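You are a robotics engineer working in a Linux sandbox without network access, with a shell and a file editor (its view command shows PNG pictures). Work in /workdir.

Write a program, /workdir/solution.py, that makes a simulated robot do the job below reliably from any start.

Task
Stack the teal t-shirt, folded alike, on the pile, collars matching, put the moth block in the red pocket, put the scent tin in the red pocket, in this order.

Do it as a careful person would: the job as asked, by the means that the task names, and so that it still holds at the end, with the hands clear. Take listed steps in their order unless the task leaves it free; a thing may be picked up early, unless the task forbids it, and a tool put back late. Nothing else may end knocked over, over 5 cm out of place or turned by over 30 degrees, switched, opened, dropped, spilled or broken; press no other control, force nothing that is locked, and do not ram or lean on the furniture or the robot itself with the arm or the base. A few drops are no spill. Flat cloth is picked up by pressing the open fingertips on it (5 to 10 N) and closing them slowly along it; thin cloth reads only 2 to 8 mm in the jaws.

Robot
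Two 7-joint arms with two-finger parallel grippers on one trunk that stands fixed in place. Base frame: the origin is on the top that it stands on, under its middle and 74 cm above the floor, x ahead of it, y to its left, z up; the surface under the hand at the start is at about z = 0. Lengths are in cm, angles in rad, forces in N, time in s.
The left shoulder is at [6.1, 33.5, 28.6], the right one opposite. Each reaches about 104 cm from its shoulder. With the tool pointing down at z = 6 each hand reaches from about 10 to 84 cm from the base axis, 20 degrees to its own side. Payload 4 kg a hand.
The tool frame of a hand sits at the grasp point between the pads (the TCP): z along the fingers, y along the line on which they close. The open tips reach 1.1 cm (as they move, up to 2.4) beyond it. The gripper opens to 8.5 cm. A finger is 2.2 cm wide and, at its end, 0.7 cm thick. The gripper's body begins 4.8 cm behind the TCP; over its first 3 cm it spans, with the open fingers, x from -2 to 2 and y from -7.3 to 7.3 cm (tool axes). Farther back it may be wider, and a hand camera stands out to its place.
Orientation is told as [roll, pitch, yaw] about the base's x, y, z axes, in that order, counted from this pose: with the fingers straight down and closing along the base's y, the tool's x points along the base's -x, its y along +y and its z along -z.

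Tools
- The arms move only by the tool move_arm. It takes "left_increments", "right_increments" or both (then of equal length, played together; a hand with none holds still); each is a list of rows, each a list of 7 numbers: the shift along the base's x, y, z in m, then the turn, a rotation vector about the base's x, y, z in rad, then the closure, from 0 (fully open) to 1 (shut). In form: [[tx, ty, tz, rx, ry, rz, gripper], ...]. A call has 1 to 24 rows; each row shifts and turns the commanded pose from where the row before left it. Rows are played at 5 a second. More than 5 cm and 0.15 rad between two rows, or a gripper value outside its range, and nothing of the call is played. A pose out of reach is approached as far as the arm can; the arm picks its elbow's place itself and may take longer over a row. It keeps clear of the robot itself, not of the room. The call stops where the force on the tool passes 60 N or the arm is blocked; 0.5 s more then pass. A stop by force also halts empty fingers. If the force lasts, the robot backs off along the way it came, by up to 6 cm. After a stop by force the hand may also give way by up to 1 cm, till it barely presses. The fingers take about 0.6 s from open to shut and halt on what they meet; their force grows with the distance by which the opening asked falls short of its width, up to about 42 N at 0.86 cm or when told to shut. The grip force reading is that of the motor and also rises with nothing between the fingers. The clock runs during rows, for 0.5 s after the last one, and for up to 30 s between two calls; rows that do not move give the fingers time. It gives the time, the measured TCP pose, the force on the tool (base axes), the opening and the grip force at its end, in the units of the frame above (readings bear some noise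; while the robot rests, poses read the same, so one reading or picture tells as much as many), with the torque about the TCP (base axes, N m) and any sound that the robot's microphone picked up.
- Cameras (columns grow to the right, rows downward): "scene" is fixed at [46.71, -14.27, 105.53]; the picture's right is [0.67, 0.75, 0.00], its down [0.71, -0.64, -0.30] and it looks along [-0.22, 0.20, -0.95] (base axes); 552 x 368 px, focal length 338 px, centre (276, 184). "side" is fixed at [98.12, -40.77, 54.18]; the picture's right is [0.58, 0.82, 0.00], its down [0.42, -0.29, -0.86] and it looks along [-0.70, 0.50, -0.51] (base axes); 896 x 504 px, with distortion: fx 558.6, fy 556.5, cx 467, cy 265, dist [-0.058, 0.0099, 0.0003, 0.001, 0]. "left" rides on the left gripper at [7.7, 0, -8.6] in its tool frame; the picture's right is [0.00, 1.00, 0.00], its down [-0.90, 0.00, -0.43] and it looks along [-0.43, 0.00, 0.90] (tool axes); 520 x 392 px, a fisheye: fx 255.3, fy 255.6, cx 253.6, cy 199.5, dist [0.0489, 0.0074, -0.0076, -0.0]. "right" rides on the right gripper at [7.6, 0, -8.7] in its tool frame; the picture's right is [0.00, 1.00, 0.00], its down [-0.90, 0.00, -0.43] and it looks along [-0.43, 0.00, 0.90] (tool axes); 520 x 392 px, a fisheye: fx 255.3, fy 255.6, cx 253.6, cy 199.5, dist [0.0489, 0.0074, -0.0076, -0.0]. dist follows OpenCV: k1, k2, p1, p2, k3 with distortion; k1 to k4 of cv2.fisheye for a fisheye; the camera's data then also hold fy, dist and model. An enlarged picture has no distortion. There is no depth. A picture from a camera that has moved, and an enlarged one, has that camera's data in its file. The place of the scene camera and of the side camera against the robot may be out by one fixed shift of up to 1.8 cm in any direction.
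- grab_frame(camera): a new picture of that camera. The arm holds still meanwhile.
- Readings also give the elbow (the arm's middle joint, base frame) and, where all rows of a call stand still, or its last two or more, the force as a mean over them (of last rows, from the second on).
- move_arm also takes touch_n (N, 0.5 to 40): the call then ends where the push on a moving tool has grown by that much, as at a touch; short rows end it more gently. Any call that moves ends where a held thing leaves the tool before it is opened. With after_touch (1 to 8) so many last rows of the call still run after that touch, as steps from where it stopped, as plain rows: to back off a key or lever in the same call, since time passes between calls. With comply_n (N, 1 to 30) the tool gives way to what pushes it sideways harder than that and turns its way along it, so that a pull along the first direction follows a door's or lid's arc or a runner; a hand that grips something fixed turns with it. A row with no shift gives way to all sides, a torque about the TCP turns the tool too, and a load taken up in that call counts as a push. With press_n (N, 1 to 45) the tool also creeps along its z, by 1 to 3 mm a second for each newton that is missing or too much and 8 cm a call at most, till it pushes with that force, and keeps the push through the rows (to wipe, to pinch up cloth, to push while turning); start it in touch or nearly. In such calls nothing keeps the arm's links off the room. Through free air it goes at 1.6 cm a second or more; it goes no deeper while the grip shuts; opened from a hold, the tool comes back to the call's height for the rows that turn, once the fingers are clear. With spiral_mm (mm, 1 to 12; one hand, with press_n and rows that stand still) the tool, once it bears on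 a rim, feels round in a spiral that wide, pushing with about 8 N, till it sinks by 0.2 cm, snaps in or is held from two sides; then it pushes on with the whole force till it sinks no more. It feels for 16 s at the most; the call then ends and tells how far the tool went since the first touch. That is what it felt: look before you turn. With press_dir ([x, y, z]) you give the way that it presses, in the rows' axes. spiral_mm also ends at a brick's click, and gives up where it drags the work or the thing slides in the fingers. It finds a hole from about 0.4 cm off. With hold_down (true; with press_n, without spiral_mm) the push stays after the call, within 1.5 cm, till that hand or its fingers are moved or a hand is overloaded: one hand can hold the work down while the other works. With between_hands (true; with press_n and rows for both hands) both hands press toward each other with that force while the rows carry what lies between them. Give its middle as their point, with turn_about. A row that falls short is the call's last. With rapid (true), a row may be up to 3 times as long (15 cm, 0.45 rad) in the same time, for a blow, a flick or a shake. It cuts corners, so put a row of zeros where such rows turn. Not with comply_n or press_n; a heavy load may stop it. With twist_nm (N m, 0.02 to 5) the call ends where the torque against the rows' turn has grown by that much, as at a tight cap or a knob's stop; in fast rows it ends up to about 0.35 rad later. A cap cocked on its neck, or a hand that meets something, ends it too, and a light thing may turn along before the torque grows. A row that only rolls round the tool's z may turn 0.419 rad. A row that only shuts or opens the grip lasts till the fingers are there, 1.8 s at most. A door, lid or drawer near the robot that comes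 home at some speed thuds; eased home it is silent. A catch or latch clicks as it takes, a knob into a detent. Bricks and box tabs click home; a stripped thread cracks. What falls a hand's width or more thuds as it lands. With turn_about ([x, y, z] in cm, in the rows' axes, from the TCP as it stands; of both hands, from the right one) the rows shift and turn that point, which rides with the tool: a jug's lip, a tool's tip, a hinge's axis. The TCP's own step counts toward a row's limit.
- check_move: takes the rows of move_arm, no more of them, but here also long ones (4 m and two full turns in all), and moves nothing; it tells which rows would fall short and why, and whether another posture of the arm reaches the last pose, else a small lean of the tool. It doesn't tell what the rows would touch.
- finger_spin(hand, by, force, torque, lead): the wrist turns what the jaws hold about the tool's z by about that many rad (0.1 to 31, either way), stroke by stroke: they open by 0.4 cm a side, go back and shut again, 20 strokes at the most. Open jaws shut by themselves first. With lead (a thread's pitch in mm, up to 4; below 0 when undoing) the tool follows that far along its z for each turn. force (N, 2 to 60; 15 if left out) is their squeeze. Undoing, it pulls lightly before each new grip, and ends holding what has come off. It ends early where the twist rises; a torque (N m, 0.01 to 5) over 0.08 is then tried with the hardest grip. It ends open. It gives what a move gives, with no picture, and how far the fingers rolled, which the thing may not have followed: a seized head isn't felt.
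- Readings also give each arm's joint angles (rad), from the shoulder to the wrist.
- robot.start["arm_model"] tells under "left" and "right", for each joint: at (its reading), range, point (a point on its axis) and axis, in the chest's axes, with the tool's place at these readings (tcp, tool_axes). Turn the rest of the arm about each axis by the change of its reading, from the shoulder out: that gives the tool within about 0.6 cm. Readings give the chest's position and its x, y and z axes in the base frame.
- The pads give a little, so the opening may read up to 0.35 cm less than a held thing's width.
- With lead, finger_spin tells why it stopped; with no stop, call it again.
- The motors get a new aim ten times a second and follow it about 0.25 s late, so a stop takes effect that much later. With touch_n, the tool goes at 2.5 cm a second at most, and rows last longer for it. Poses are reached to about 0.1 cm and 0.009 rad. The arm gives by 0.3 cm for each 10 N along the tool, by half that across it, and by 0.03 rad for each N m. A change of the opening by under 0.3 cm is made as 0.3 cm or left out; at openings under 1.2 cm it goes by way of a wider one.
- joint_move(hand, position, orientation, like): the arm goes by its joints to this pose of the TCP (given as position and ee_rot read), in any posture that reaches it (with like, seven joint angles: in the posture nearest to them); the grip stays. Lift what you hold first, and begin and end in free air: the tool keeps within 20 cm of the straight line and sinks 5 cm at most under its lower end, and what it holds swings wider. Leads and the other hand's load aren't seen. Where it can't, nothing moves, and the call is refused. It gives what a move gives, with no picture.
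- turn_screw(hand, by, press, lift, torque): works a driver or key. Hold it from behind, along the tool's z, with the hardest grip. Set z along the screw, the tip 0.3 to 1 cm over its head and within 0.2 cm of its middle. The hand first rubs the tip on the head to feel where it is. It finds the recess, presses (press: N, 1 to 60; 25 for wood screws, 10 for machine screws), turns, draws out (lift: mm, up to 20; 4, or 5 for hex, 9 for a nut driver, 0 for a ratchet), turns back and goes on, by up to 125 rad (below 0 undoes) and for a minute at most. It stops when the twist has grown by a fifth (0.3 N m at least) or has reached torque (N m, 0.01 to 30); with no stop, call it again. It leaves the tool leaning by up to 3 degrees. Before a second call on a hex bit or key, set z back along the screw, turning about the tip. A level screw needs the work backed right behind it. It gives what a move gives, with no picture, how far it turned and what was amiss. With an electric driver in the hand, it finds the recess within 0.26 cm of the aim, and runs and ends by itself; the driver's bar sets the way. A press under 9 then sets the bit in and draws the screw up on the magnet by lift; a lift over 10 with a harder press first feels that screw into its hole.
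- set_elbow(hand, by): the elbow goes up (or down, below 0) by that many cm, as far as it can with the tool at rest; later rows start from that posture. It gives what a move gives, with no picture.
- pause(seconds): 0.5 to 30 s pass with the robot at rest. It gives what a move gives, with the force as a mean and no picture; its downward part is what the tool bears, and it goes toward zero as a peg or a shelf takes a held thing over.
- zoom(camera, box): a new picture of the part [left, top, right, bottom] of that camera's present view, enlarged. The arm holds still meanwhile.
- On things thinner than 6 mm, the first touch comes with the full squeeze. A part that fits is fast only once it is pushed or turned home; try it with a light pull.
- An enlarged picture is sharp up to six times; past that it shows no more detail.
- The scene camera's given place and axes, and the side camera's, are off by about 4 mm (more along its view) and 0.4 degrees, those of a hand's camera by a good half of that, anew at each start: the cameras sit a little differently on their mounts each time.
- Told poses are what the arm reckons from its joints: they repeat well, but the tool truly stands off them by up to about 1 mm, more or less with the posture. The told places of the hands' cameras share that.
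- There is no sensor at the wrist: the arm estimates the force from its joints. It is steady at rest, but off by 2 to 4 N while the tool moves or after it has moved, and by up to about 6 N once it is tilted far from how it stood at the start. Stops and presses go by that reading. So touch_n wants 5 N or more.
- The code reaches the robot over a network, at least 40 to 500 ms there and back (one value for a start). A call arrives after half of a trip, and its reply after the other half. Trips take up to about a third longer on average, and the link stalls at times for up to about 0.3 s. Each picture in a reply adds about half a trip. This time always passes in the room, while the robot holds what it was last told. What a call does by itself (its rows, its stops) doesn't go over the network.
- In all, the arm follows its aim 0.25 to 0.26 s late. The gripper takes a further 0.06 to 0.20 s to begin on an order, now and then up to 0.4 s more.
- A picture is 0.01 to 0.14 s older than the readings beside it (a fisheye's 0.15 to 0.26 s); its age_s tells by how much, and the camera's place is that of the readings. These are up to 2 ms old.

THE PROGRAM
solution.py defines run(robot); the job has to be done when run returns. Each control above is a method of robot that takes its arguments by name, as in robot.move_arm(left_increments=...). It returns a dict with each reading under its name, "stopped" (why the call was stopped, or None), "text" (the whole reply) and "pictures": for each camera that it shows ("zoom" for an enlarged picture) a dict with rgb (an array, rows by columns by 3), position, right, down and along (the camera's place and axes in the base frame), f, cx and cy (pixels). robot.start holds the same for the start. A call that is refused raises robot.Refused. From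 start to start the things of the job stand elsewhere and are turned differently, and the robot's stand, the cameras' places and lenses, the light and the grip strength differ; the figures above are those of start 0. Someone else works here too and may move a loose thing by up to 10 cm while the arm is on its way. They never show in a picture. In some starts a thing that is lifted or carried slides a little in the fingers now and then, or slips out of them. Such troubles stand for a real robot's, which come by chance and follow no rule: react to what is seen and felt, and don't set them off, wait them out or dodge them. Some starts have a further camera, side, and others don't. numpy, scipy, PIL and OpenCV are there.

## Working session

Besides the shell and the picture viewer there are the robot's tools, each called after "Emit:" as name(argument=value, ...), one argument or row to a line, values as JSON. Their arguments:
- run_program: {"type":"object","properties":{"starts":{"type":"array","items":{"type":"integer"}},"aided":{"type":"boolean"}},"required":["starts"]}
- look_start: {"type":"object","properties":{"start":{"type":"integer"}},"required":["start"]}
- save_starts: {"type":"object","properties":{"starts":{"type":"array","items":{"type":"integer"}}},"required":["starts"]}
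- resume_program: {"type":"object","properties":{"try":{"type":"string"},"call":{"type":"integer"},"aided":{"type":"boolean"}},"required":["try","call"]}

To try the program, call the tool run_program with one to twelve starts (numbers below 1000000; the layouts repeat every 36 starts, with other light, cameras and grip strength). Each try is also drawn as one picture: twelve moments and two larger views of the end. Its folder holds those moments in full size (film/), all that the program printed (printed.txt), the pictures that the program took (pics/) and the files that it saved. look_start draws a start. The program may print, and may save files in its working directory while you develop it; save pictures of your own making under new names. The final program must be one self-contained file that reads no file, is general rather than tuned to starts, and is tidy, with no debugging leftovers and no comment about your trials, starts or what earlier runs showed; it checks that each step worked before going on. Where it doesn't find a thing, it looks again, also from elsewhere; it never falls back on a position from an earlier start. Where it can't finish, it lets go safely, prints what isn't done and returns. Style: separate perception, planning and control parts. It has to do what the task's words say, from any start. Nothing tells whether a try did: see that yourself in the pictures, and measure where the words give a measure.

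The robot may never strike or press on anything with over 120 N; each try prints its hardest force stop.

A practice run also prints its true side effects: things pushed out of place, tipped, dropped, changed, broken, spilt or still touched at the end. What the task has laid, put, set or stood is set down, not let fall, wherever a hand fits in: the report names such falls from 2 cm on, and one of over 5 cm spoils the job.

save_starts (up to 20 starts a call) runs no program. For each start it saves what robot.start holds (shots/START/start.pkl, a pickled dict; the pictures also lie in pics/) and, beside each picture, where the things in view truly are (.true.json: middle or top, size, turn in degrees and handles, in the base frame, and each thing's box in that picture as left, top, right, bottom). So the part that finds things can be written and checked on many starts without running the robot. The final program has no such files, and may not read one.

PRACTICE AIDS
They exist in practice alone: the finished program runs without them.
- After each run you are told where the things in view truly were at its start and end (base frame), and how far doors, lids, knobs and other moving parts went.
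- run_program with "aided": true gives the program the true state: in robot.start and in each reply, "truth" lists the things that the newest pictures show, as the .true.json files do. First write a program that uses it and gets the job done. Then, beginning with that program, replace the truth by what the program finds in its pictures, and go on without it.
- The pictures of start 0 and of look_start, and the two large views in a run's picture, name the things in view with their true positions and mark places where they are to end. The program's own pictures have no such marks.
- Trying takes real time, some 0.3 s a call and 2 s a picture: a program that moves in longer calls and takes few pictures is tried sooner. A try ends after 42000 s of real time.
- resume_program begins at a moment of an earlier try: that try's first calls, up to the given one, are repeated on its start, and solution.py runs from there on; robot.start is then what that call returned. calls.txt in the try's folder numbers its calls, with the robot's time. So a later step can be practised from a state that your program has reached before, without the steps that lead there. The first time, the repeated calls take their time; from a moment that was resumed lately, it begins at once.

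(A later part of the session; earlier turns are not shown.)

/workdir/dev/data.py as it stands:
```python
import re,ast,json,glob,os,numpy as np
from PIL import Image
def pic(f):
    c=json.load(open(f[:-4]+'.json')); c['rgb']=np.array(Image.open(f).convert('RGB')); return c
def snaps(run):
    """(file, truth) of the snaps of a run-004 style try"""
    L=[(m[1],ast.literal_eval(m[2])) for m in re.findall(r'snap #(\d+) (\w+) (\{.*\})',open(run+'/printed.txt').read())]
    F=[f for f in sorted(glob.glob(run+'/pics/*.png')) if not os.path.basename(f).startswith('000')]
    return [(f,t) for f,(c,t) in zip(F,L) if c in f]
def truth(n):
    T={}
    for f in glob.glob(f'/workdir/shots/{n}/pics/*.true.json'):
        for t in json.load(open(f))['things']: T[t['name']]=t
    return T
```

```bash
cd /workdir; ls; wc -l src/*.py dev/*.py tmp/site.py; cat src/0_head.py src/1_perception.py
```

```text
dev
montage.py
pics
runs
shots
solution.py
src
start0
tmp
   90 src/0_head.py
  257 src/1_perception.py
  296 src/2_planning.py
  120 src/3_control.py
  264 src/4_job.py
    5 dev/build.py
   28 dev/cam.py
   14 dev/data.py
   10 dev/dry3.py
   41 dev/e2.py
  135 dev/e3.py
    4 dev/ed.py
   36 dev/kin.py
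  106 dev/lib.py
   26 dev/mock.py
  104 dev/mock2.py
   11 dev/sheet.py
   25 dev/t_per.py
   64 dev/tail.py
   31 tmp/site.py
 1667 total
"""Fold the teal t-shirt onto the pile, then put the moth block and the scent tin in the red pocket.

The shirt is shaken out by its cuffs, laid face down by its hem, folded in at both sides, and
then lowered by its shoulders onto the pile so that it doubles over with the collar on top.
Lengths are in cm and angles in rad, in the robot's base frame.
"""
from dataclasses import dataclass, field, replace

import cv2
import numpy as np
from scipy.optimize import least_squares
from scipy.spatial.transform import Rotation

HANDS = ('left', 'right')
SIDE = {'left': 1, 'right': -1}
SHOULDER = {'left': np.array([6.0, 33.5, 28.6]), 'right': np.array([6.0, -33.5, 28.6])}
UPPER_ARM, FOREARM, WRIST_TO_TIP, TCP_TO_TIP = 42.1, 31.4, 33.35, 2.4
FULL_GAP = 8.5

SHIRT_LENGTH = 43.5
PILE_TOP = 4.8
POCKET_SIZE, POCKET_RIM, POCKET_FLOOR = (26.8, 6.8), 3.6, 0.6
DISH_SIZE, DISH_FLOOR = (19.0, 8.5), 0.4


class Trouble(Exception):
    """A step did not go as planned."""


def unit(direction):
    return np.stack([np.cos(direction), np.sin(direction)], -1)


def angle(vector):
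    return np.arctan2(vector[..., 1], vector[..., 0])


def wrap(turn, period=2 * np.pi):
    return (turn + period / 2) % period - period / 2


def perp(vector):
    return np.stack([-vector[..., 1], vector[..., 0]], -1)


def norm(vector):
    return np.linalg.norm(vector, axis=-1)


@dataclass
class Frame:
    """A place on the table with a direction: `along` it, and `across` to its left."""
    origin: np.ndarray
    yaw: float
    length: float = 0.0
    width: float = 0.0

    @property
    def along(self):
        return unit(self.yaw)

    @property
    def across(self):
        return perp(self.along)

    def at(self, along, across=0.0):
        return self.origin + along * self.along + across * self.across

    def local(self, points):
        offset = points - self.origin
        return np.stack([offset @ self.along, offset @ self.across], -1)

    def distance(self, points):
        """How far points lie outside the rectangle centred on the origin (negative inside)."""
        over = np.abs(self.local(points)) - [self.length / 2, self.width / 2]
        return norm(np.maximum(over, 0)) + np.minimum(over.max(-1), 0)


@dataclass(frozen=True)
class Item:
    name: str
    colour: str
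    length: float
    width: float
    height: float
    is_round: bool


BLOCK = Item('moth block', 'brick', 5.0, 3.0, 2.2, False)
TIN = Item('scent tin', 'purple', 3.6, 3.6, 2.4, True)


# ----------------------------------------------------------------------------- perception

MAP_CORNER, MAP_SIZE, MAP_SCALE = np.array([-5.0, -85.0]), (95, 165), 5

COLOURS = {
    'teal': lambda r, g, b: (g - r > 0.2 * (g + r) + 0.015) & (b < 1.45 * g),
    'yellow': lambda r, g, b: (g > 0.74 * r) & (r > g) & (b < 0.5 * g) & (g > 0.45),
    'orange': lambda r, g, b: (g > 0.52 * r) & (g < 0.72 * r) & (b < 0.48 * r) & (r > 0.55),
    'red': lambda r, g, b: (g < 0.56 * r) & (np.abs(g - b) < 0.15 * r) & (r > 0.2),
    'brick': lambda r, g, b: (g < 0.7 * r) & (g > 0.33 * r) & (b > 0.6 * g) & (b < g) & (r > 0.25),
    'purple': lambda r, g, b: (b > 1.25 * g) & (r > 1.08 * g) & (b > 0.85 * r) & (b > 0.2),
    'table': lambda r, g, b: (r < 1.2 * b) & (r > 0.6 * b) & (np.abs(2 * g - r - b) < 0.2 * g) & (g > 0.45),
    'dark': lambda r, g, b: (np.maximum(g, b) < 0.36) & (np.abs(g - r) < 0.05),
}


def cell_points(cells):
    return MAP_CORNER + np.asarray(cells, float) / MAP_SCALE


def point_cells(points):
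    cells = np.rint((points - MAP_CORNER) * MAP_SCALE).astype(int)
    return tuple(np.clip(cells, 0, np.array(MAP_SIZE) * MAP_SCALE - 1).T)


def morph(mask, operation, size):
    disc = cv2.getStructuringElement(cv2.MORPH_ELLIPSE, (int(size * MAP_SCALE) | 1,) * 2)
    return cv2.morphologyEx(mask.astype(np.uint8), operation, disc) > 0


def outlines(mask, least_area):
    """The outlines of a map's patches as points on the table, largest first."""
    found = cv2.findContours(mask.astype(np.uint8), cv2.RETR_EXTERNAL, cv2.CHAIN_APPROX_NONE)[0]
    found = sorted(found, key=cv2.contourArea, reverse=True)
    return [cell_points(c[:, 0, ::-1]) for c in found if cv2.contourArea(c) > least_area * MAP_SCALE ** 2]


def area(outline):
    return cv2.contourArea(outline.astype(np.float32))


def bounding_frame(outline, near_yaw=None):
    """The smallest rectangle round an outline, pointing along its length or nearest to `near_yaw`."""
    centre, (first, second), degrees = cv2.minAreaRect(outline.astype(np.float32))
    yaw = np.radians(degrees)
    if near_yaw is None:
        yaw = wrap(yaw if first > second else yaw + np.pi / 2, np.pi)
    else:
        yaw = near_yaw + wrap(yaw - near_yaw, np.pi / 2)
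    return Frame(np.array(centre), yaw, np.ptp(outline @ unit(yaw)), np.ptp(outline @ perp(unit(yaw))))


class View:
    """A picture of a hand's fisheye camera, with its colours balanced so that the table is white."""

    def __init__(self, picture):
        self.origin = np.array(picture['position'], float)
        self.axes = np.array([picture[key] for key in ('right', 'down', 'along')], float)
        self.focal = np.array([picture['f'], picture['fy']])
        self.centre = np.array([picture['cx'], picture['cy']]) - 0.5
        self.lens = np.array([1.0, *picture['dist']])[::-1]
        rgb = np.asarray(picture['rgb'], np.float32)
        samples = rgb.reshape(-1, 3)[::7]
        high = samples.max(1)
        pale = samples[(samples.min(1) > 0.68 * high) & (high > 110)]
        white = np.median(pale, 0) if len(pale) > 200 else np.full(3, 200, np.float32)
        self.rgb = cv2.GaussianBlur(rgb / white, (3, 3), 0.6)
        self.maps = {}

    def pixels(self, points):
        local = (points - self.origin) @ self.axes.T
        radius = norm(local[..., :2]) + 1e-9
        off_axis = np.arctan2(radius, local[..., 2])
        bent = np.where(off_axis < 1.12, off_axis * np.polyval(self.lens, off_axis ** 2), 100.0)
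        return self.centre + self.focal * local[..., :2] * (bent / radius)[..., None]

    def onto(self, points, z):
        """Where points in space seem to lie on the level plane at height z."""
        rays = points - self.origin
        return self.origin[:2] + rays[..., :2] * ((z - self.origin[2]) / rays[..., 2:])

    def map(self, z):
        """The picture redrawn as seen from straight above, true for things at height z."""
        if z not in self.maps:
            cells = np.moveaxis(np.indices(np.array(MAP_SIZE) * MAP_SCALE), 0, -1)
            points = np.dstack([cell_points(cells), np.full(cells.shape[:2], z)])
            where = self.pixels(points).astype(np.float32)
            self.maps[z] = cv2.remap(self.rgb, where[..., 0], where[..., 1], cv2.INTER_LINEAR)
        return self.maps[z]

    def mask(self, colour, z):
        return COLOURS[colour](*np.moveaxis(self.map(z), -1, 0))

    def hidden(self, z):
        """What lies outside the picture or behind a gripper."""
        return morph(morph(self.mask('dark', z), cv2.MORPH_OPEN, 1.5), cv2.MORPH_DILATE, 1.0)

    def sees_whole(self, outline, z):
        return self.hidden(z)[point_cells(outline)].sum() < 5


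def find_table_edge(view, axis):
    """Where the table ends ahead (axis 0) or to the left (axis 1), as far as this view shows."""
    top = morph(view.mask('table', 0.0) | view.mask('teal', 0.0), cv2.MORPH_CLOSE, 1.5)
    outline = outlines(morph(top, cv2.MORPH_OPEN, 3.0), 100)[0]
    sideways = outline[:, 1 - axis] - view.origin[1 - axis]
    bands = [outline[np.abs(sideways - offset) < 1, axis] for offset in range(-16, 17, 4)]
    return float(np.median([band.max() for band in bands if len(band)]))


def find_pile(view):
    """The top shirt of the pile, pointing from its collar, at the robot's end, to its fold."""
    z = PILE_TOP - 0.6
    red, _, blue = np.moveaxis(view.map(z), -1, 0)
    orange = view.mask('orange', z)
    core = morph(orange, cv2.MORPH_OPEN, 6.0)
    if not core.any():
        return None
    paleness = blue / (red + 1e-6)
    for limit in np.percentile(paleness[core], (40, 15, 3)) + 0.06:
        mask = morph(orange & (paleness < limit), cv2.MORPH_CLOSE, 0.6)
        body = morph(morph(mask, cv2.MORPH_OPEN, 5.0), cv2.MORPH_DILATE, 2.5)
        for outline in outlines(morph(mask & body, cv2.MORPH_OPEN, 1.0), 200):
            pile = bounding_frame(outline)
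            if 19 < pile.length < 25 and 15 < pile.width < 21 and area(outline) > 0.8 * pile.length * pile.width:
                return pile
    return None


def find_pocket(view):
    red = view.mask('red', POCKET_RIM)
    for outline in outlines(morph(red, cv2.MORPH_CLOSE, 7.0), 80):
        pocket = bounding_frame(outline)
        if abs(pocket.length - POCKET_SIZE[0]) < 3.5 and abs(pocket.width - POCKET_SIZE[1]) < 2.5:
            return pocket
    return None


def solid_points(item, place, floor):
    """Points whose hull is the item, standing at `place` on a surface at height `floor`."""
    if item.is_round:
        ring = place.origin + item.width / 2 * unit(np.linspace(0, 2 * np.pi, 24, endpoint=False))
    else:
        ring = np.array([place.at(a * item.length / 2, b * item.width / 2) for a in (-1, 1) for b in (-1, 1)])
    return np.vstack([np.c_[ring, np.full(len(ring), z)] for z in (floor, floor + item.height)])


def find_item(view, item, floor, allowed):
    """The item's place, found by fitting its solid shape to patches of its colour where `allowed`."""
    z = floor + item.height / 2
    directions = unit(np.linspace(0, 2 * np.pi, 24, endpoint=False))
    mask = morph(morph(view.mask(item.colour, z), cv2.MORPH_OPEN, 0.6), cv2.MORPH_CLOSE, 1.0)
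    best, least_error = None, 0.3
    for outline in outlines(mask, 0.5 * item.length * item.width):
        rough = bounding_frame(outline)
        if rough.length > 2.5 * item.length or not allowed(rough.origin) or not view.sees_whole(outline, z):
            continue
        extents = (outline @ directions.T).max(0)

        def misfit(guess):
            shape = view.onto(solid_points(item, Frame(guess[:2], guess[2]), floor), z)
            return (shape @ directions.T).max(0) + guess[3] - extents

        for turn in (0.0, np.pi / 2):
            fit = least_squares(misfit, [*rough.origin, rough.yaw + turn, 0.0],
                                bounds=([-np.inf] * 3 + [-0.4], [np.inf] * 3 + [0.3]))
            error = np.sqrt(np.mean(fit.fun ** 2))
            if error < least_error:
                best, least_error = Frame(fit.x[:2], fit.x[2], item.length, item.width), error
    return best


def shirt_mask(view, z):
    return morph(view.mask('teal', z), cv2.MORPH_OPEN, 0.5)


def find_shirt(view, z):
    """The teal shirt's outline, with its yellow print counted in."""
    teal = shirt_mask(view, z)
    found = outlines(teal | (view.mask('yellow', z) & morph(teal, cv2.MORPH_DILATE, 3.0)), 80)
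    return found[0] if found else None


def print_area(view, outline, z):
    """How much of the print on the shirt's front shows, in square cm."""
    inside = np.zeros(view.map(z).shape[:2], np.uint8)
    cv2.fillPoly(inside, [np.stack(point_cells(outline)[::-1], -1).astype(np.int32)], 1)
    return (view.mask('yellow', z) & (inside > 0)).sum() / MAP_SCALE ** 2


def find_cuffs(outline):
    """The two corners of the heap that lie farthest apart, right one first, each pointing inward."""
    spans = norm(outline[:, None] - outline[None])
    corners = []
    for index in np.unravel_index(spans.argmax(), spans.shape):
        inward = outline[spans[index] < 3.0].mean(0) - outline[index]
        corners.append(Frame(outline[index], angle(inward)))
    return sorted(corners, key=lambda corner: corner.origin.sum())


def fit_edge(points):
    """Offset, slope and scatter of a nearly level run of points (position, height)."""
    slope, offset = np.polyfit(points[:, 0], points[:, 1], 1)
    misses = np.abs(points[:, 1] - offset - slope * points[:, 0])
    kept = points[misses <= np.percentile(misses, 80)]
    slope, offset = np.polyfit(kept[:, 0], kept[:, 1], 1)
    return offset, slope, misses.std()


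def side_edges(outline, frame, first, last):
    """The left and right edges of the outline between two stations along a frame."""
    local = frame.local(outline)
    stations = np.arange(first, last, 0.5)
    cuts = [(station, local[np.abs(local[:, 0] - station) < 0.3, 1]) for station in stations]
    cuts = [(station, cut.max(), cut.min()) for station, cut in cuts if len(cut)]
    return np.array(cuts).reshape(-1, 3)


def find_hem(outline, near_yaw, depth):
    """The straight end of a lying shirt whose sides run straight for `depth`, pointing to its collar."""
    hem = Frame(outline.mean(0), near_yaw)
    for _ in range(3):
        local = hem.local(outline)
        edges = side_edges(outline, hem, local[:, 0].min() + 4, local[:, 0].min() + depth)
        if len(edges) < 10:
            return None
        offset, slope, _ = fit_edge(np.c_[edges[:, 0], edges[:, 1:].mean(1)])
        hem = Frame(hem.at(0, offset), hem.yaw + np.arctan(slope), width=np.median(edges[:, 1] - edges[:, 2]))
    local = hem.local(outline)
    end = local[(local[:, 0] < local[:, 0].min() + 5) & (np.abs(local[:, 1]) < hem.width / 2 - 2.5)]
    if len(end) < 20 or np.ptp(end[:, 1]) < hem.width - 7:
        return None
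    offset, slope, scatter = fit_edge(end[:, ::-1])
    if abs(slope) > 0.25 or scatter > 0.7:
        return None
    return Frame(hem.at(offset), hem.yaw, local[:, 0].max() - offset, hem.width)


def extreme_point(outline, direction):
    return outline[np.argmax(outline @ unit(direction))]


def corner_of(outline, frame, end, side):
    """The corner at the frame's back (end -1) or front (end 1), on its left (side 1) or right."""
    return extreme_point(outline, frame.yaw + side * (np.pi / 2 - end * 0.65))


def still_there(view, outline, point, z):
    """Whether the cloth round a point still lies as its outline says."""
    offsets = np.stack(np.meshgrid(*[np.arange(-3, 3.1, 0.5)] * 2), -1).reshape(-1, 2)
    probes = point + offsets[norm(offsets) <= 3]
    depth = np.array([cv2.pointPolygonTest(outline.astype(np.float32), tuple(p.tolist()), True) for p in probes])
    cells = point_cells(probes)
    telling = (np.abs(depth) > 0.9) & ~view.hidden(z)[cells]
    return not telling.any() or np.mean((shirt_mask(view, z)[cells] != (depth > 0))[telling]) < 0.2
```

```bash
cd /workdir; cat src/2_planning.py; cat tmp/site.py
```

```text
# ------------------------------------------------------------------------------- planning

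LEANS = np.array(sorted(np.arange(-1.0, 1.4, 0.02), key=abs))
UPRIGHT = np.zeros(2)
SHIRT_SHAPE = ((0, 16), (21, 16), (23, 20.5), (31, 22), (36, 18), (SHIRT_LENGTH, 6))
SLEEVE_STATION = 28.0
TUNE = dict(cuff=(1.8, 2.4), sleeve='arm', slant=0.6, bite=3.0, tilt=0.6, release='draw', hem_bite=2.2, lead=0.0)


@dataclass
class Pose:
    """A hand: where its shut fingertips are, the heading of its camera side, the lean of its
    fingers (a level vector as long as the angle, pointing where the tips do) and its opening."""
    xy: np.ndarray
    z: float
    heading: float
    lean: np.ndarray = field(default_factory=lambda: UPRIGHT)
    gap: float = 0.0

    def but(self, **changes):
        return replace(self, **changes)

    def moved(self, shift=0.0, rise=0.0, **changes):
        return replace(self, xy=self.xy + shift, z=self.z + rise, **changes)

    def towards(self, other, share):
        return Pose(**{key: value + (getattr(other, key) - value) * share for key, value in vars(self).items()})

    @property
    def rotation(self):
        return leaning(self.lean) * Rotation.from_euler('z', self.heading + np.pi)

    @property
    def tcp(self):
        return np.r_[self.xy, self.z] + TCP_TO_TIP * self.rotation.apply([0, 0, 1])


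@dataclass
class Pinch:
    """An open hand on the cloth, and its slide while it shuts, which keeps one finger in place."""
    pose: Pose
    slide: np.ndarray


@dataclass
class Table:
    far: float
    left: float
    obstacles: list

    def room(self, points):
        """How far points are from obstacles; cloth may lie somewhat nearer to the table's edges."""
        edges = [self.far + 2 - points[..., 0], self.left + 2 - points[..., 1]]
        return np.min(edges + [obstacle.distance(points) for obstacle in self.obstacles], 0)


def leaning(lean):
    return Rotation.from_rotvec([lean[1], -lean[0], 0])


def bearing(hand, xy):
    return angle(xy - SHOULDER[hand][:2])


def within_reach(hand, xy, z, lean):
    """Whether the arm, with its elbow up, reaches these fingertip places with room to spare."""
    tilt = norm(lean)
    level = np.sinc(tilt / np.pi)[..., None] * lean
    out = xy - WRIST_TO_TIP * level - SHOULDER[hand][:2]
    up = z + WRIST_TO_TIP * np.cos(tilt) - SHOULDER[hand][2]
    radius = norm(out) + 1e-6
    span = np.hypot(radius, up)
    bend = np.arccos(np.clip((span ** 2 + FOREARM ** 2 - UPPER_ARM ** 2) / (2 * span * FOREARM), -1, 1))
    pitch = np.arctan2(up, radius) - bend
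    wrist = np.cos(pitch) * (out * level).sum(-1) / radius - np.sin(pitch) * np.cos(tilt)
    return (span > 25.5) & (span < 71.5) & (radius > 14) & (wrist > np.cos(1.9))


def least_lean(hand, xy, z, axis, base=UPRIGHT):
    """The smallest lean along `axis`, on top of `base`, that brings a place within reach."""
    fits = within_reach(hand, xy[..., None, :], z, base + LEANS[:, None] * axis[..., None, :])
    return np.where(fits.any(-1), LEANS[fits.argmax(-1)], np.inf)


def reaching(hand, pose, axis=None):
    """The pose with as much more lean as the arm needs: along `axis` if that serves, else outward."""
    for way in ([] if axis is None else [axis]) + [unit(bearing(hand, pose.xy))]:
        amount = least_lean(hand, pose.xy, pose.z, way, pose.lean)
        if np.isfinite(amount):
            return pose.but(lean=pose.lean + amount * way)
    raise Trouble(f'the {hand} hand cannot reach {np.round(pose.xy)}')


def look_pose(hand, xy, z):
    return reaching(hand, Pose(np.asarray(xy, float) - [5, 0], z, 0.0, np.array([0.12, 0]), FULL_GAP))


def plan_pinch(hand, anchor, inward, gap, near_heading, lean=0.0):
    """A pinch with one finger on `anchor` and the other closing on it in the direction `inward`.

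    The hand leans only about its closing line, so that both fingertips bear on the table."""
    heading = near_heading + wrap(inward + np.pi / 2 - near_heading, np.pi)
    heading = bearing(hand, anchor) + wrap(heading - bearing(hand, anchor))
    pose = Pose(anchor - unit(inward) * gap / 2, 0.5, heading, lean * unit(heading), gap)
    return Pinch(reaching(hand, pose, unit(heading)), unit(inward) * (gap / 2 - 0.25))


def plan_cuff_pinches(right, left):
    line = angle(left.origin - right.origin)
    pinches = {}
    for hand, corner, depth in (('right', right, TUNE['cuff'][0]), ('left', left, TUNE['cuff'][1])):
        point = corner.at(depth)
        heading = line - np.pi / 2 if within_reach(hand, point, 0.5, UPRIGHT) else bearing(hand, point)
        pinches[hand] = Pinch(reaching(hand, Pose(point, 0.5, heading, gap=4.0), unit(heading)), np.zeros(2))
    return pinches


def plan_hem_pinches(outline, hem):
    near_heading = hem.yaw - np.pi / 2 if hem.yaw > 0 else hem.yaw + np.pi / 2
    pinches = {}
    for hand, side in SIDE.items():
        anchor = corner_of(outline, hem, -1, side) + TUNE['hem_bite'] * hem.along - 1.6 * side * hem.across
        pinches[hand] = plan_pinch(hand, anchor, hem.yaw, TUNE['hem_bite'] + 1.0, near_heading)
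    return pinches


def plan_side_pinches(outline, shirt, side):
    """The right hand takes the hem's corner on this side of the shirt, the left hand the sleeve."""
    inward = shirt.yaw - side * np.pi / 2
    corner = corner_of(outline, shirt, -1, side) + 2.2 * shirt.along + 2.2 * unit(inward)
    sleeve = side_edges(outline, shirt, SLEEVE_STATION - 1, SLEEVE_STATION + 1.1)[:, 1 if side > 0 else 2]
    reach = np.abs(sleeve).mean()
    anchor, gap = (reach - 2.8, 4.0) if TUNE['sleeve'] == 'edge' else (min(reach - 3.0, 16.5), 4.0)
    return {'right': plan_pinch('right', corner, inward, 3.4, shirt.yaw),
            'left': plan_pinch('left', shirt.at(SLEEVE_STATION, side * anchor), inward, gap, shirt.yaw)}


def plan_shoulder_pinches(outline, strip):
    pinches = {}
    for hand, side in SIDE.items():
        outward = strip.yaw + side * TUNE['slant']
        corner = corner_of(outline, strip, 1, side)
        anchor = corner - TUNE['bite'] * unit(outward) - side * strip.across * max(0, 1.6 - TUNE['bite'] * np.sin(TUNE['slant']))
        pinches[hand] = plan_pinch(hand, anchor, outward + np.pi, TUNE['bite'] + 1.5, outward + side * np.pi / 2, -0.1)
    return pinches


def abreast(held, middle, facing, span, z, turn):
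    """Both hands side by side, facing one way, each turned by `turn` from its pose in `held`."""
    return {hand: reaching(hand, Pose(middle + side * span / 2 * perp(unit(facing)), z, held[hand].heading + turn))
            for hand, side in SIDE.items()}


def stance(held):
    """The middle of two hands, the way that they face, and their span."""
    line = held['left'].xy - held['right'].xy
    return (held['left'].xy + held['right'].xy) / 2, angle(perp(-line)), norm(line)


def plan_shake_out(held, table):
    """Lift the shirt by its cuffs, stretch it and draw it leftward, so that its hem lies out flat."""
    middle, facing, _ = stance(held)
    x = min(table.far - 25, 46.0)
    y = next((y for y in range(-12, 20) if table.room(np.array([[x - 13, y + 8], [x + 4, y + 8]])).min() > 5), 0)
    turn = -np.pi / 2 - facing
    start = np.array([x, y], float)
    lift = [{hand: pose.but(z=10.0) for hand, pose in held.items()},
            abreast(held, (middle + start) / 2, facing + 0.3 * turn, 32, 34, 0.3 * turn),
            abreast(held, start, -np.pi / 2, 42, 36, turn)]
    lay = [abreast(held, start + [0, 4], -np.pi / 2, 42, 29, turn),
           abreast(held, start + [0, 33], -np.pi / 2, 38, 3, turn)]
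    right = lay[-1]['right']
    lay[-1]['right'] = reaching('right', right.but(lean=np.array([0, 0.35])))
    return lift, lay


def choose_folding_site(table):
    """Where the hem's middle is to lie, and the shirt's direction: in the clear and in easy reach."""
    grid = np.meshgrid(np.arange(16, 38.0), np.arange(-8, 28.0), np.arange(0, 0.75, 0.05))
    x, y, yaw = (values.ravel() for values in grid)
    sites = Frame(np.c_[x, y], yaw)
    room = np.min([table.room(sites.at(a, share * np.interp(a, *zip(*SHIRT_SHAPE))))
                   for a in np.linspace(0, SHIRT_LENGTH, 12) for share in np.linspace(-1, 1, 7)], 0)
    cost = np.maximum(3.5 - room, 0) ** 2 + 0.1 * (yaw - 0.3) ** 2 + 1e-4 * (y - 2) ** 2 - 0.002 * np.minimum(room, 6)
    for side in (1, -1):
        hand = 'left' if side > 0 else 'right'
        corner = sites.at(2, side * 14.5)
        behind = sites.at(-3, side * 14.5)
        cost += 0.5 * least_lean(hand, behind, 1.0, unit(bearing(hand, behind))) ** 2
        cost += least_lean('right', corner, 0.5, sites.along) ** 2
        cost += least_lean('left', sites.at(SLEEVE_STATION, side * 20), 0.5, sites.along) ** 2
        cost += least_lean(hand, sites.at(40.5, side * 8.5), 0.5, perp(unit(yaw + side * TUNE['slant']))) ** 2
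    left_corner, left_arm = sites.at(2, 14.5), unit(bearing('left', sites.at(SLEEVE_STATION, 19)))
    out, aside = (np.sum((left_corner - SHOULDER['left'][:2]) * way, -1) for way in (left_arm, perp(left_arm)))
    cost += 0.02 * np.maximum(16 - np.hypot(0.8 * out - 3, aside), 0) ** 2
    cost += 10 * np.maximum(bearing('right', left_corner) - 1.3, 0) ** 2
    best = cost.argmin()
    return Frame(sites.origin[best], yaw[best])


def plan_lay_flat(held, site):
    """Lift the shirt by its hem, turn it to the site and draw it back, so that it trails out flat."""
    middle, facing, span = stance(held)
    turn = wrap(site.yaw - facing)
    above = (middle + 12 * unit(facing)) * 0.6 + site.at(46) * 0.4
    lift = [abreast(held, middle + 8 * unit(facing), facing, span, 18, 0),
            abreast(held, above, facing + turn / 2, span + 0.5, 44, turn / 2),
            abreast(held, site.at(48), site.yaw, span + 1, 45, turn)]
    lay = [abreast(held, site.at(station), site.yaw, span + stretch, z, turn)
           for station, z, stretch in ((44, 38, 1), (26, 20, 1), (6, 3, 0.5), (2, 1, 0))]
    return lift, lay


def plan_side_fold(held, shirt, side, half_width):
    """Arcs that turn one side of the shirt over, so that its fold lies `half_width` from the middle."""
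    slack = {'right': 1.4, 'left': 2.0}
    stops = []
    for phase in np.linspace(0, np.pi, 7)[1:]:
        stops.append({})
        for hand, pose in held.items():
            radius = side * shirt.local(pose.xy)[1] - half_width - slack[hand] / 2
            shift = -side * shirt.across * radius * (1 - np.cos(phase))
            rise = max(0.8 * radius, 2.5) * np.sin(phase) + 1.1 * phase / np.pi
            stops[-1][hand] = reaching(hand, pose.moved(shift, rise))
    return stops


def by_shoulders(held, middle, facing, z, bend):
    """Both hands at the shoulders of the folded strip, turned so that the cloth leaves them untwisted.

    `bend` goes from -1 (the strip lies behind them) by 0 (it hangs) to 1 (it lies ahead)."""
    span, slant = stance(held)[2] + 0.6, TUNE['slant']
    poses = {}
    for hand, side in SIDE.items():
        xy = middle + side * span / 2 * perp(unit(facing))
        heading = facing + side * (np.pi / 2 - bend * slant)
        hanging = max(slant, 0.25) * unit(facing - side * np.pi / 2)
        ahead = min(facing - 0.95, bearing(hand, xy)) if hand == 'left' else facing + 0.95
        lying = TUNE['tilt'] * unit(ahead) if bend > 0 else held[hand].lean
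        poses[hand] = reaching(hand, Pose(xy, z, heading, hanging + abs(bend) * (lying - hanging)))
    return poses


def plan_strip_lift(held, strip):
    middle, facing, _ = stance(held)
    hang = strip.local(middle)[0]
    return [by_shoulders(held, middle - back * unit(facing), facing, z, bend)
            for back, z, bend in ((2, 6, -0.7), (11, 20, -0.1), (20, hang + PILE_TOP + 3, 0))]


def plan_stacking(held, strip, pile):
    """Set the strip's hem on the pile's collar end, pay it out to the far edge and bring the collar back."""
    hang = strip.local(stance(held)[0])[0]
    size = pile.length + 1.1
    collar = -size / 2
    hem = collar + 2 * size - strip.length + 0.5 + TUNE['lead']
    fold = size / 2
    grip = collar + strip.length - hang
    turning = hang - (fold - hem) + 1.0
    stops = ((hem - 1, hang + 3, 0), (hem + 3, hang - 1.5, 0), (fold, turning, 0),
             (fold - 7, turning - 4.5, 0.3), (grip + 3, 5.5, 0.8), (grip, 2.0, 1))
    return [by_shoulders(held, pile.at(station), pile.yaw, PILE_TOP + z, bend) for station, z, bend in stops]


def misfits(outline, pile):
    """By how much the shirt overhangs the pile at its collar end, far end, right and left side."""
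    local = pile.local(outline)
    return np.array([-local[:, 0].min(), local[:, 0].max(), -local[:, 1].min(), local[:, 1].max()]) \
        - np.repeat([pile.length / 2 + 0.4, pile.width / 2 + 0.3], 2)


def plan_grasp(item, place, floor):
    """The right hand round an item, closing along its length and leaning as little as it can."""
    outward = bearing('right', place.origin)
    headings = outward + (np.array([0, 0.3, -0.3, 0.6, -0.6]) if item.is_round
                          else wrap(place.yaw + np.array([1, -1]) * np.pi / 2 - outward))
    leans = least_lean('right', np.tile(place.origin, (len(headings), 1)), 1.0, unit(headings))
    best = np.argmin(np.abs(leans) + 0.05 * np.abs(headings - outward))
    if not np.isfinite(leans[best]):
        raise Trouble(f'the {item.name} is out of reach')
    z = floor + 0.3 + 1.1 * abs(np.sin(leans[best]))
    return Pose(place.origin, z, headings[best], leans[best] * unit(headings[best]), item.length + 2.0)


def plan_delivery(held, floor, pocket, pile, station):
    """The way from a grasp to just over the pocket, entering by its near end, and the pose to let go in."""
    away = pocket.across * -np.sign(pocket.local(pile.origin)[1])
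    lean = held.lean @ unit(held.heading)
    heading = angle(away if lean < 0.05 else -away)
    down = Pose(pocket.at(station), held.z - floor + POCKET_FLOOR, heading, lean * unit(heading), held.gap)
    low, high = held.but(z=held.z + 2.5), down.moved(rise=POCKET_RIM + 1.0)
    gate = high.but(xy=pocket.at(-pocket.length / 2 - 6))
    way = [low.towards(gate, share).but(z=high.z) for share in np.linspace(0.25, 1, 4)]
    return [reaching('right', pose) for pose in [low, *way, high]], down
import sys; sys.path[:0]=['/workdir','/workdir/dev']
exec(''.join(open(f'/workdir/src/{f}.py').read() for f in('0_head','1_perception','2_planning')))
import data
def arm_line(hand,xy,z,lean):
    tilt=norm(lean); level=np.sinc(tilt/np.pi)[...,None]*lean
    tip=np.c_[xy,np.full(len(xy),z)]; wrist=tip+WRIST_TO_TIP*np.c_[-level,np.cos(tilt)]
    line=wrist-SHOULDER[hand]; span=norm(line)[:,None]; e=line/span
    up=np.array([0,0,1])-e[:,2:]*e; up/=norm(up)[:,None]
    part=(span**2+UPPER_ARM**2-FOREARM**2)/(2*span)
    elbow=SHOULDER[hand]+part*e+np.sqrt(np.maximum(UPPER_ARM**2-part**2,0))*up
    J=[np.broadcast_to(SHOULDER[hand],tip.shape),elbow,wrist,(wrist+tip)/2]
    return np.stack([a+(b-a)*t for a,b in zip(J,J[1:]) for t in np.linspace(0,1,7)],1)
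def pair(places):
    cost=0; L={}; info=[]
    for hand,(xy,axis) in places.items():
        if axis is None: axis=unit(bearing(hand,xy)); w=.3
        else: w=1
        t=np.clip(least_lean(hand,xy,.5,axis),-1.5,1.5); cost=cost+w*t**2; L[hand]=arm_line(hand,xy,3.,t[:,None]*axis); info.append(t)
    c=norm(L['left'][:,:,None]-L['right'][:,None]).min((1,2))-9.2
    m=np.min([norm(l[...,:2]-[2,0]).min(1) for l in L.values()],0)-6.7
    return cost+.02*np.maximum(5-np.minimum(c,m),0)**2,np.stack(info+[np.minimum(c,m)],-1)
np.set_printoptions(precision=2,suppress=True,linewidth=200)
for n,far in ((0,71),(19,71),(10,71),(17,71),(9,61),(16,61),(7,71),(8,71)):
    T=data.truth(n); p=T['red pocket']; b,t=(np.array(T[k]['centre'][:2]) for k in('moth block','scent tin'))
    table=Table(far,p['top'][1]+(69 if n!=8 else 83),[Frame((b+t)/2,angle(t-b),*DISH_SIZE),Frame(np.array(p['top'][:2]),np.radians(p['yaw']-90),28.3,8.3),Frame(SHOULDER['left'][:2],0.,11,11),Frame(np.array([2.,0]),0.,11,10)])
    x,y,yaw=(v.ravel() for v in np.meshgrid(np.arange(16,56,1.),np.arange(-8,56,1.),np.arange(-1.7,.9,.1)))
    S=Frame(np.c_[x,y],yaw); room=np.min([table.room(S.at(a,s*np.interp(a,*zip(*SHIRT_SHAPE)))) for a in np.linspace(0,43.5,12) for s in np.linspace(-1,1,7)],0)
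    k=room>3; S=Frame(S.origin[k],yaw[k]); res=[]
    for hem,sl in(('right','left'),('left','right')):
        parts=[pair({h:(S.at(0,s*14.5),None) for h,s in SIDE.items()})]+[pair({hem:(S.at(2,s*15),S.along),sl:(S.at(28,s*19.5),S.along)}) for s in(-1,1)]+[pair({h:(S.at(40.5,s*8.5),perp(unit(S.yaw+s*.6))) for h,s in SIDE.items()})]
        c=sum(p[0] for p in parts); i=c.argmin(); print(n,'hem',hem,S.origin[i],S.yaw[i].round(2),'cost',c[i].round(2),*[p[1][i] for p in parts])
```

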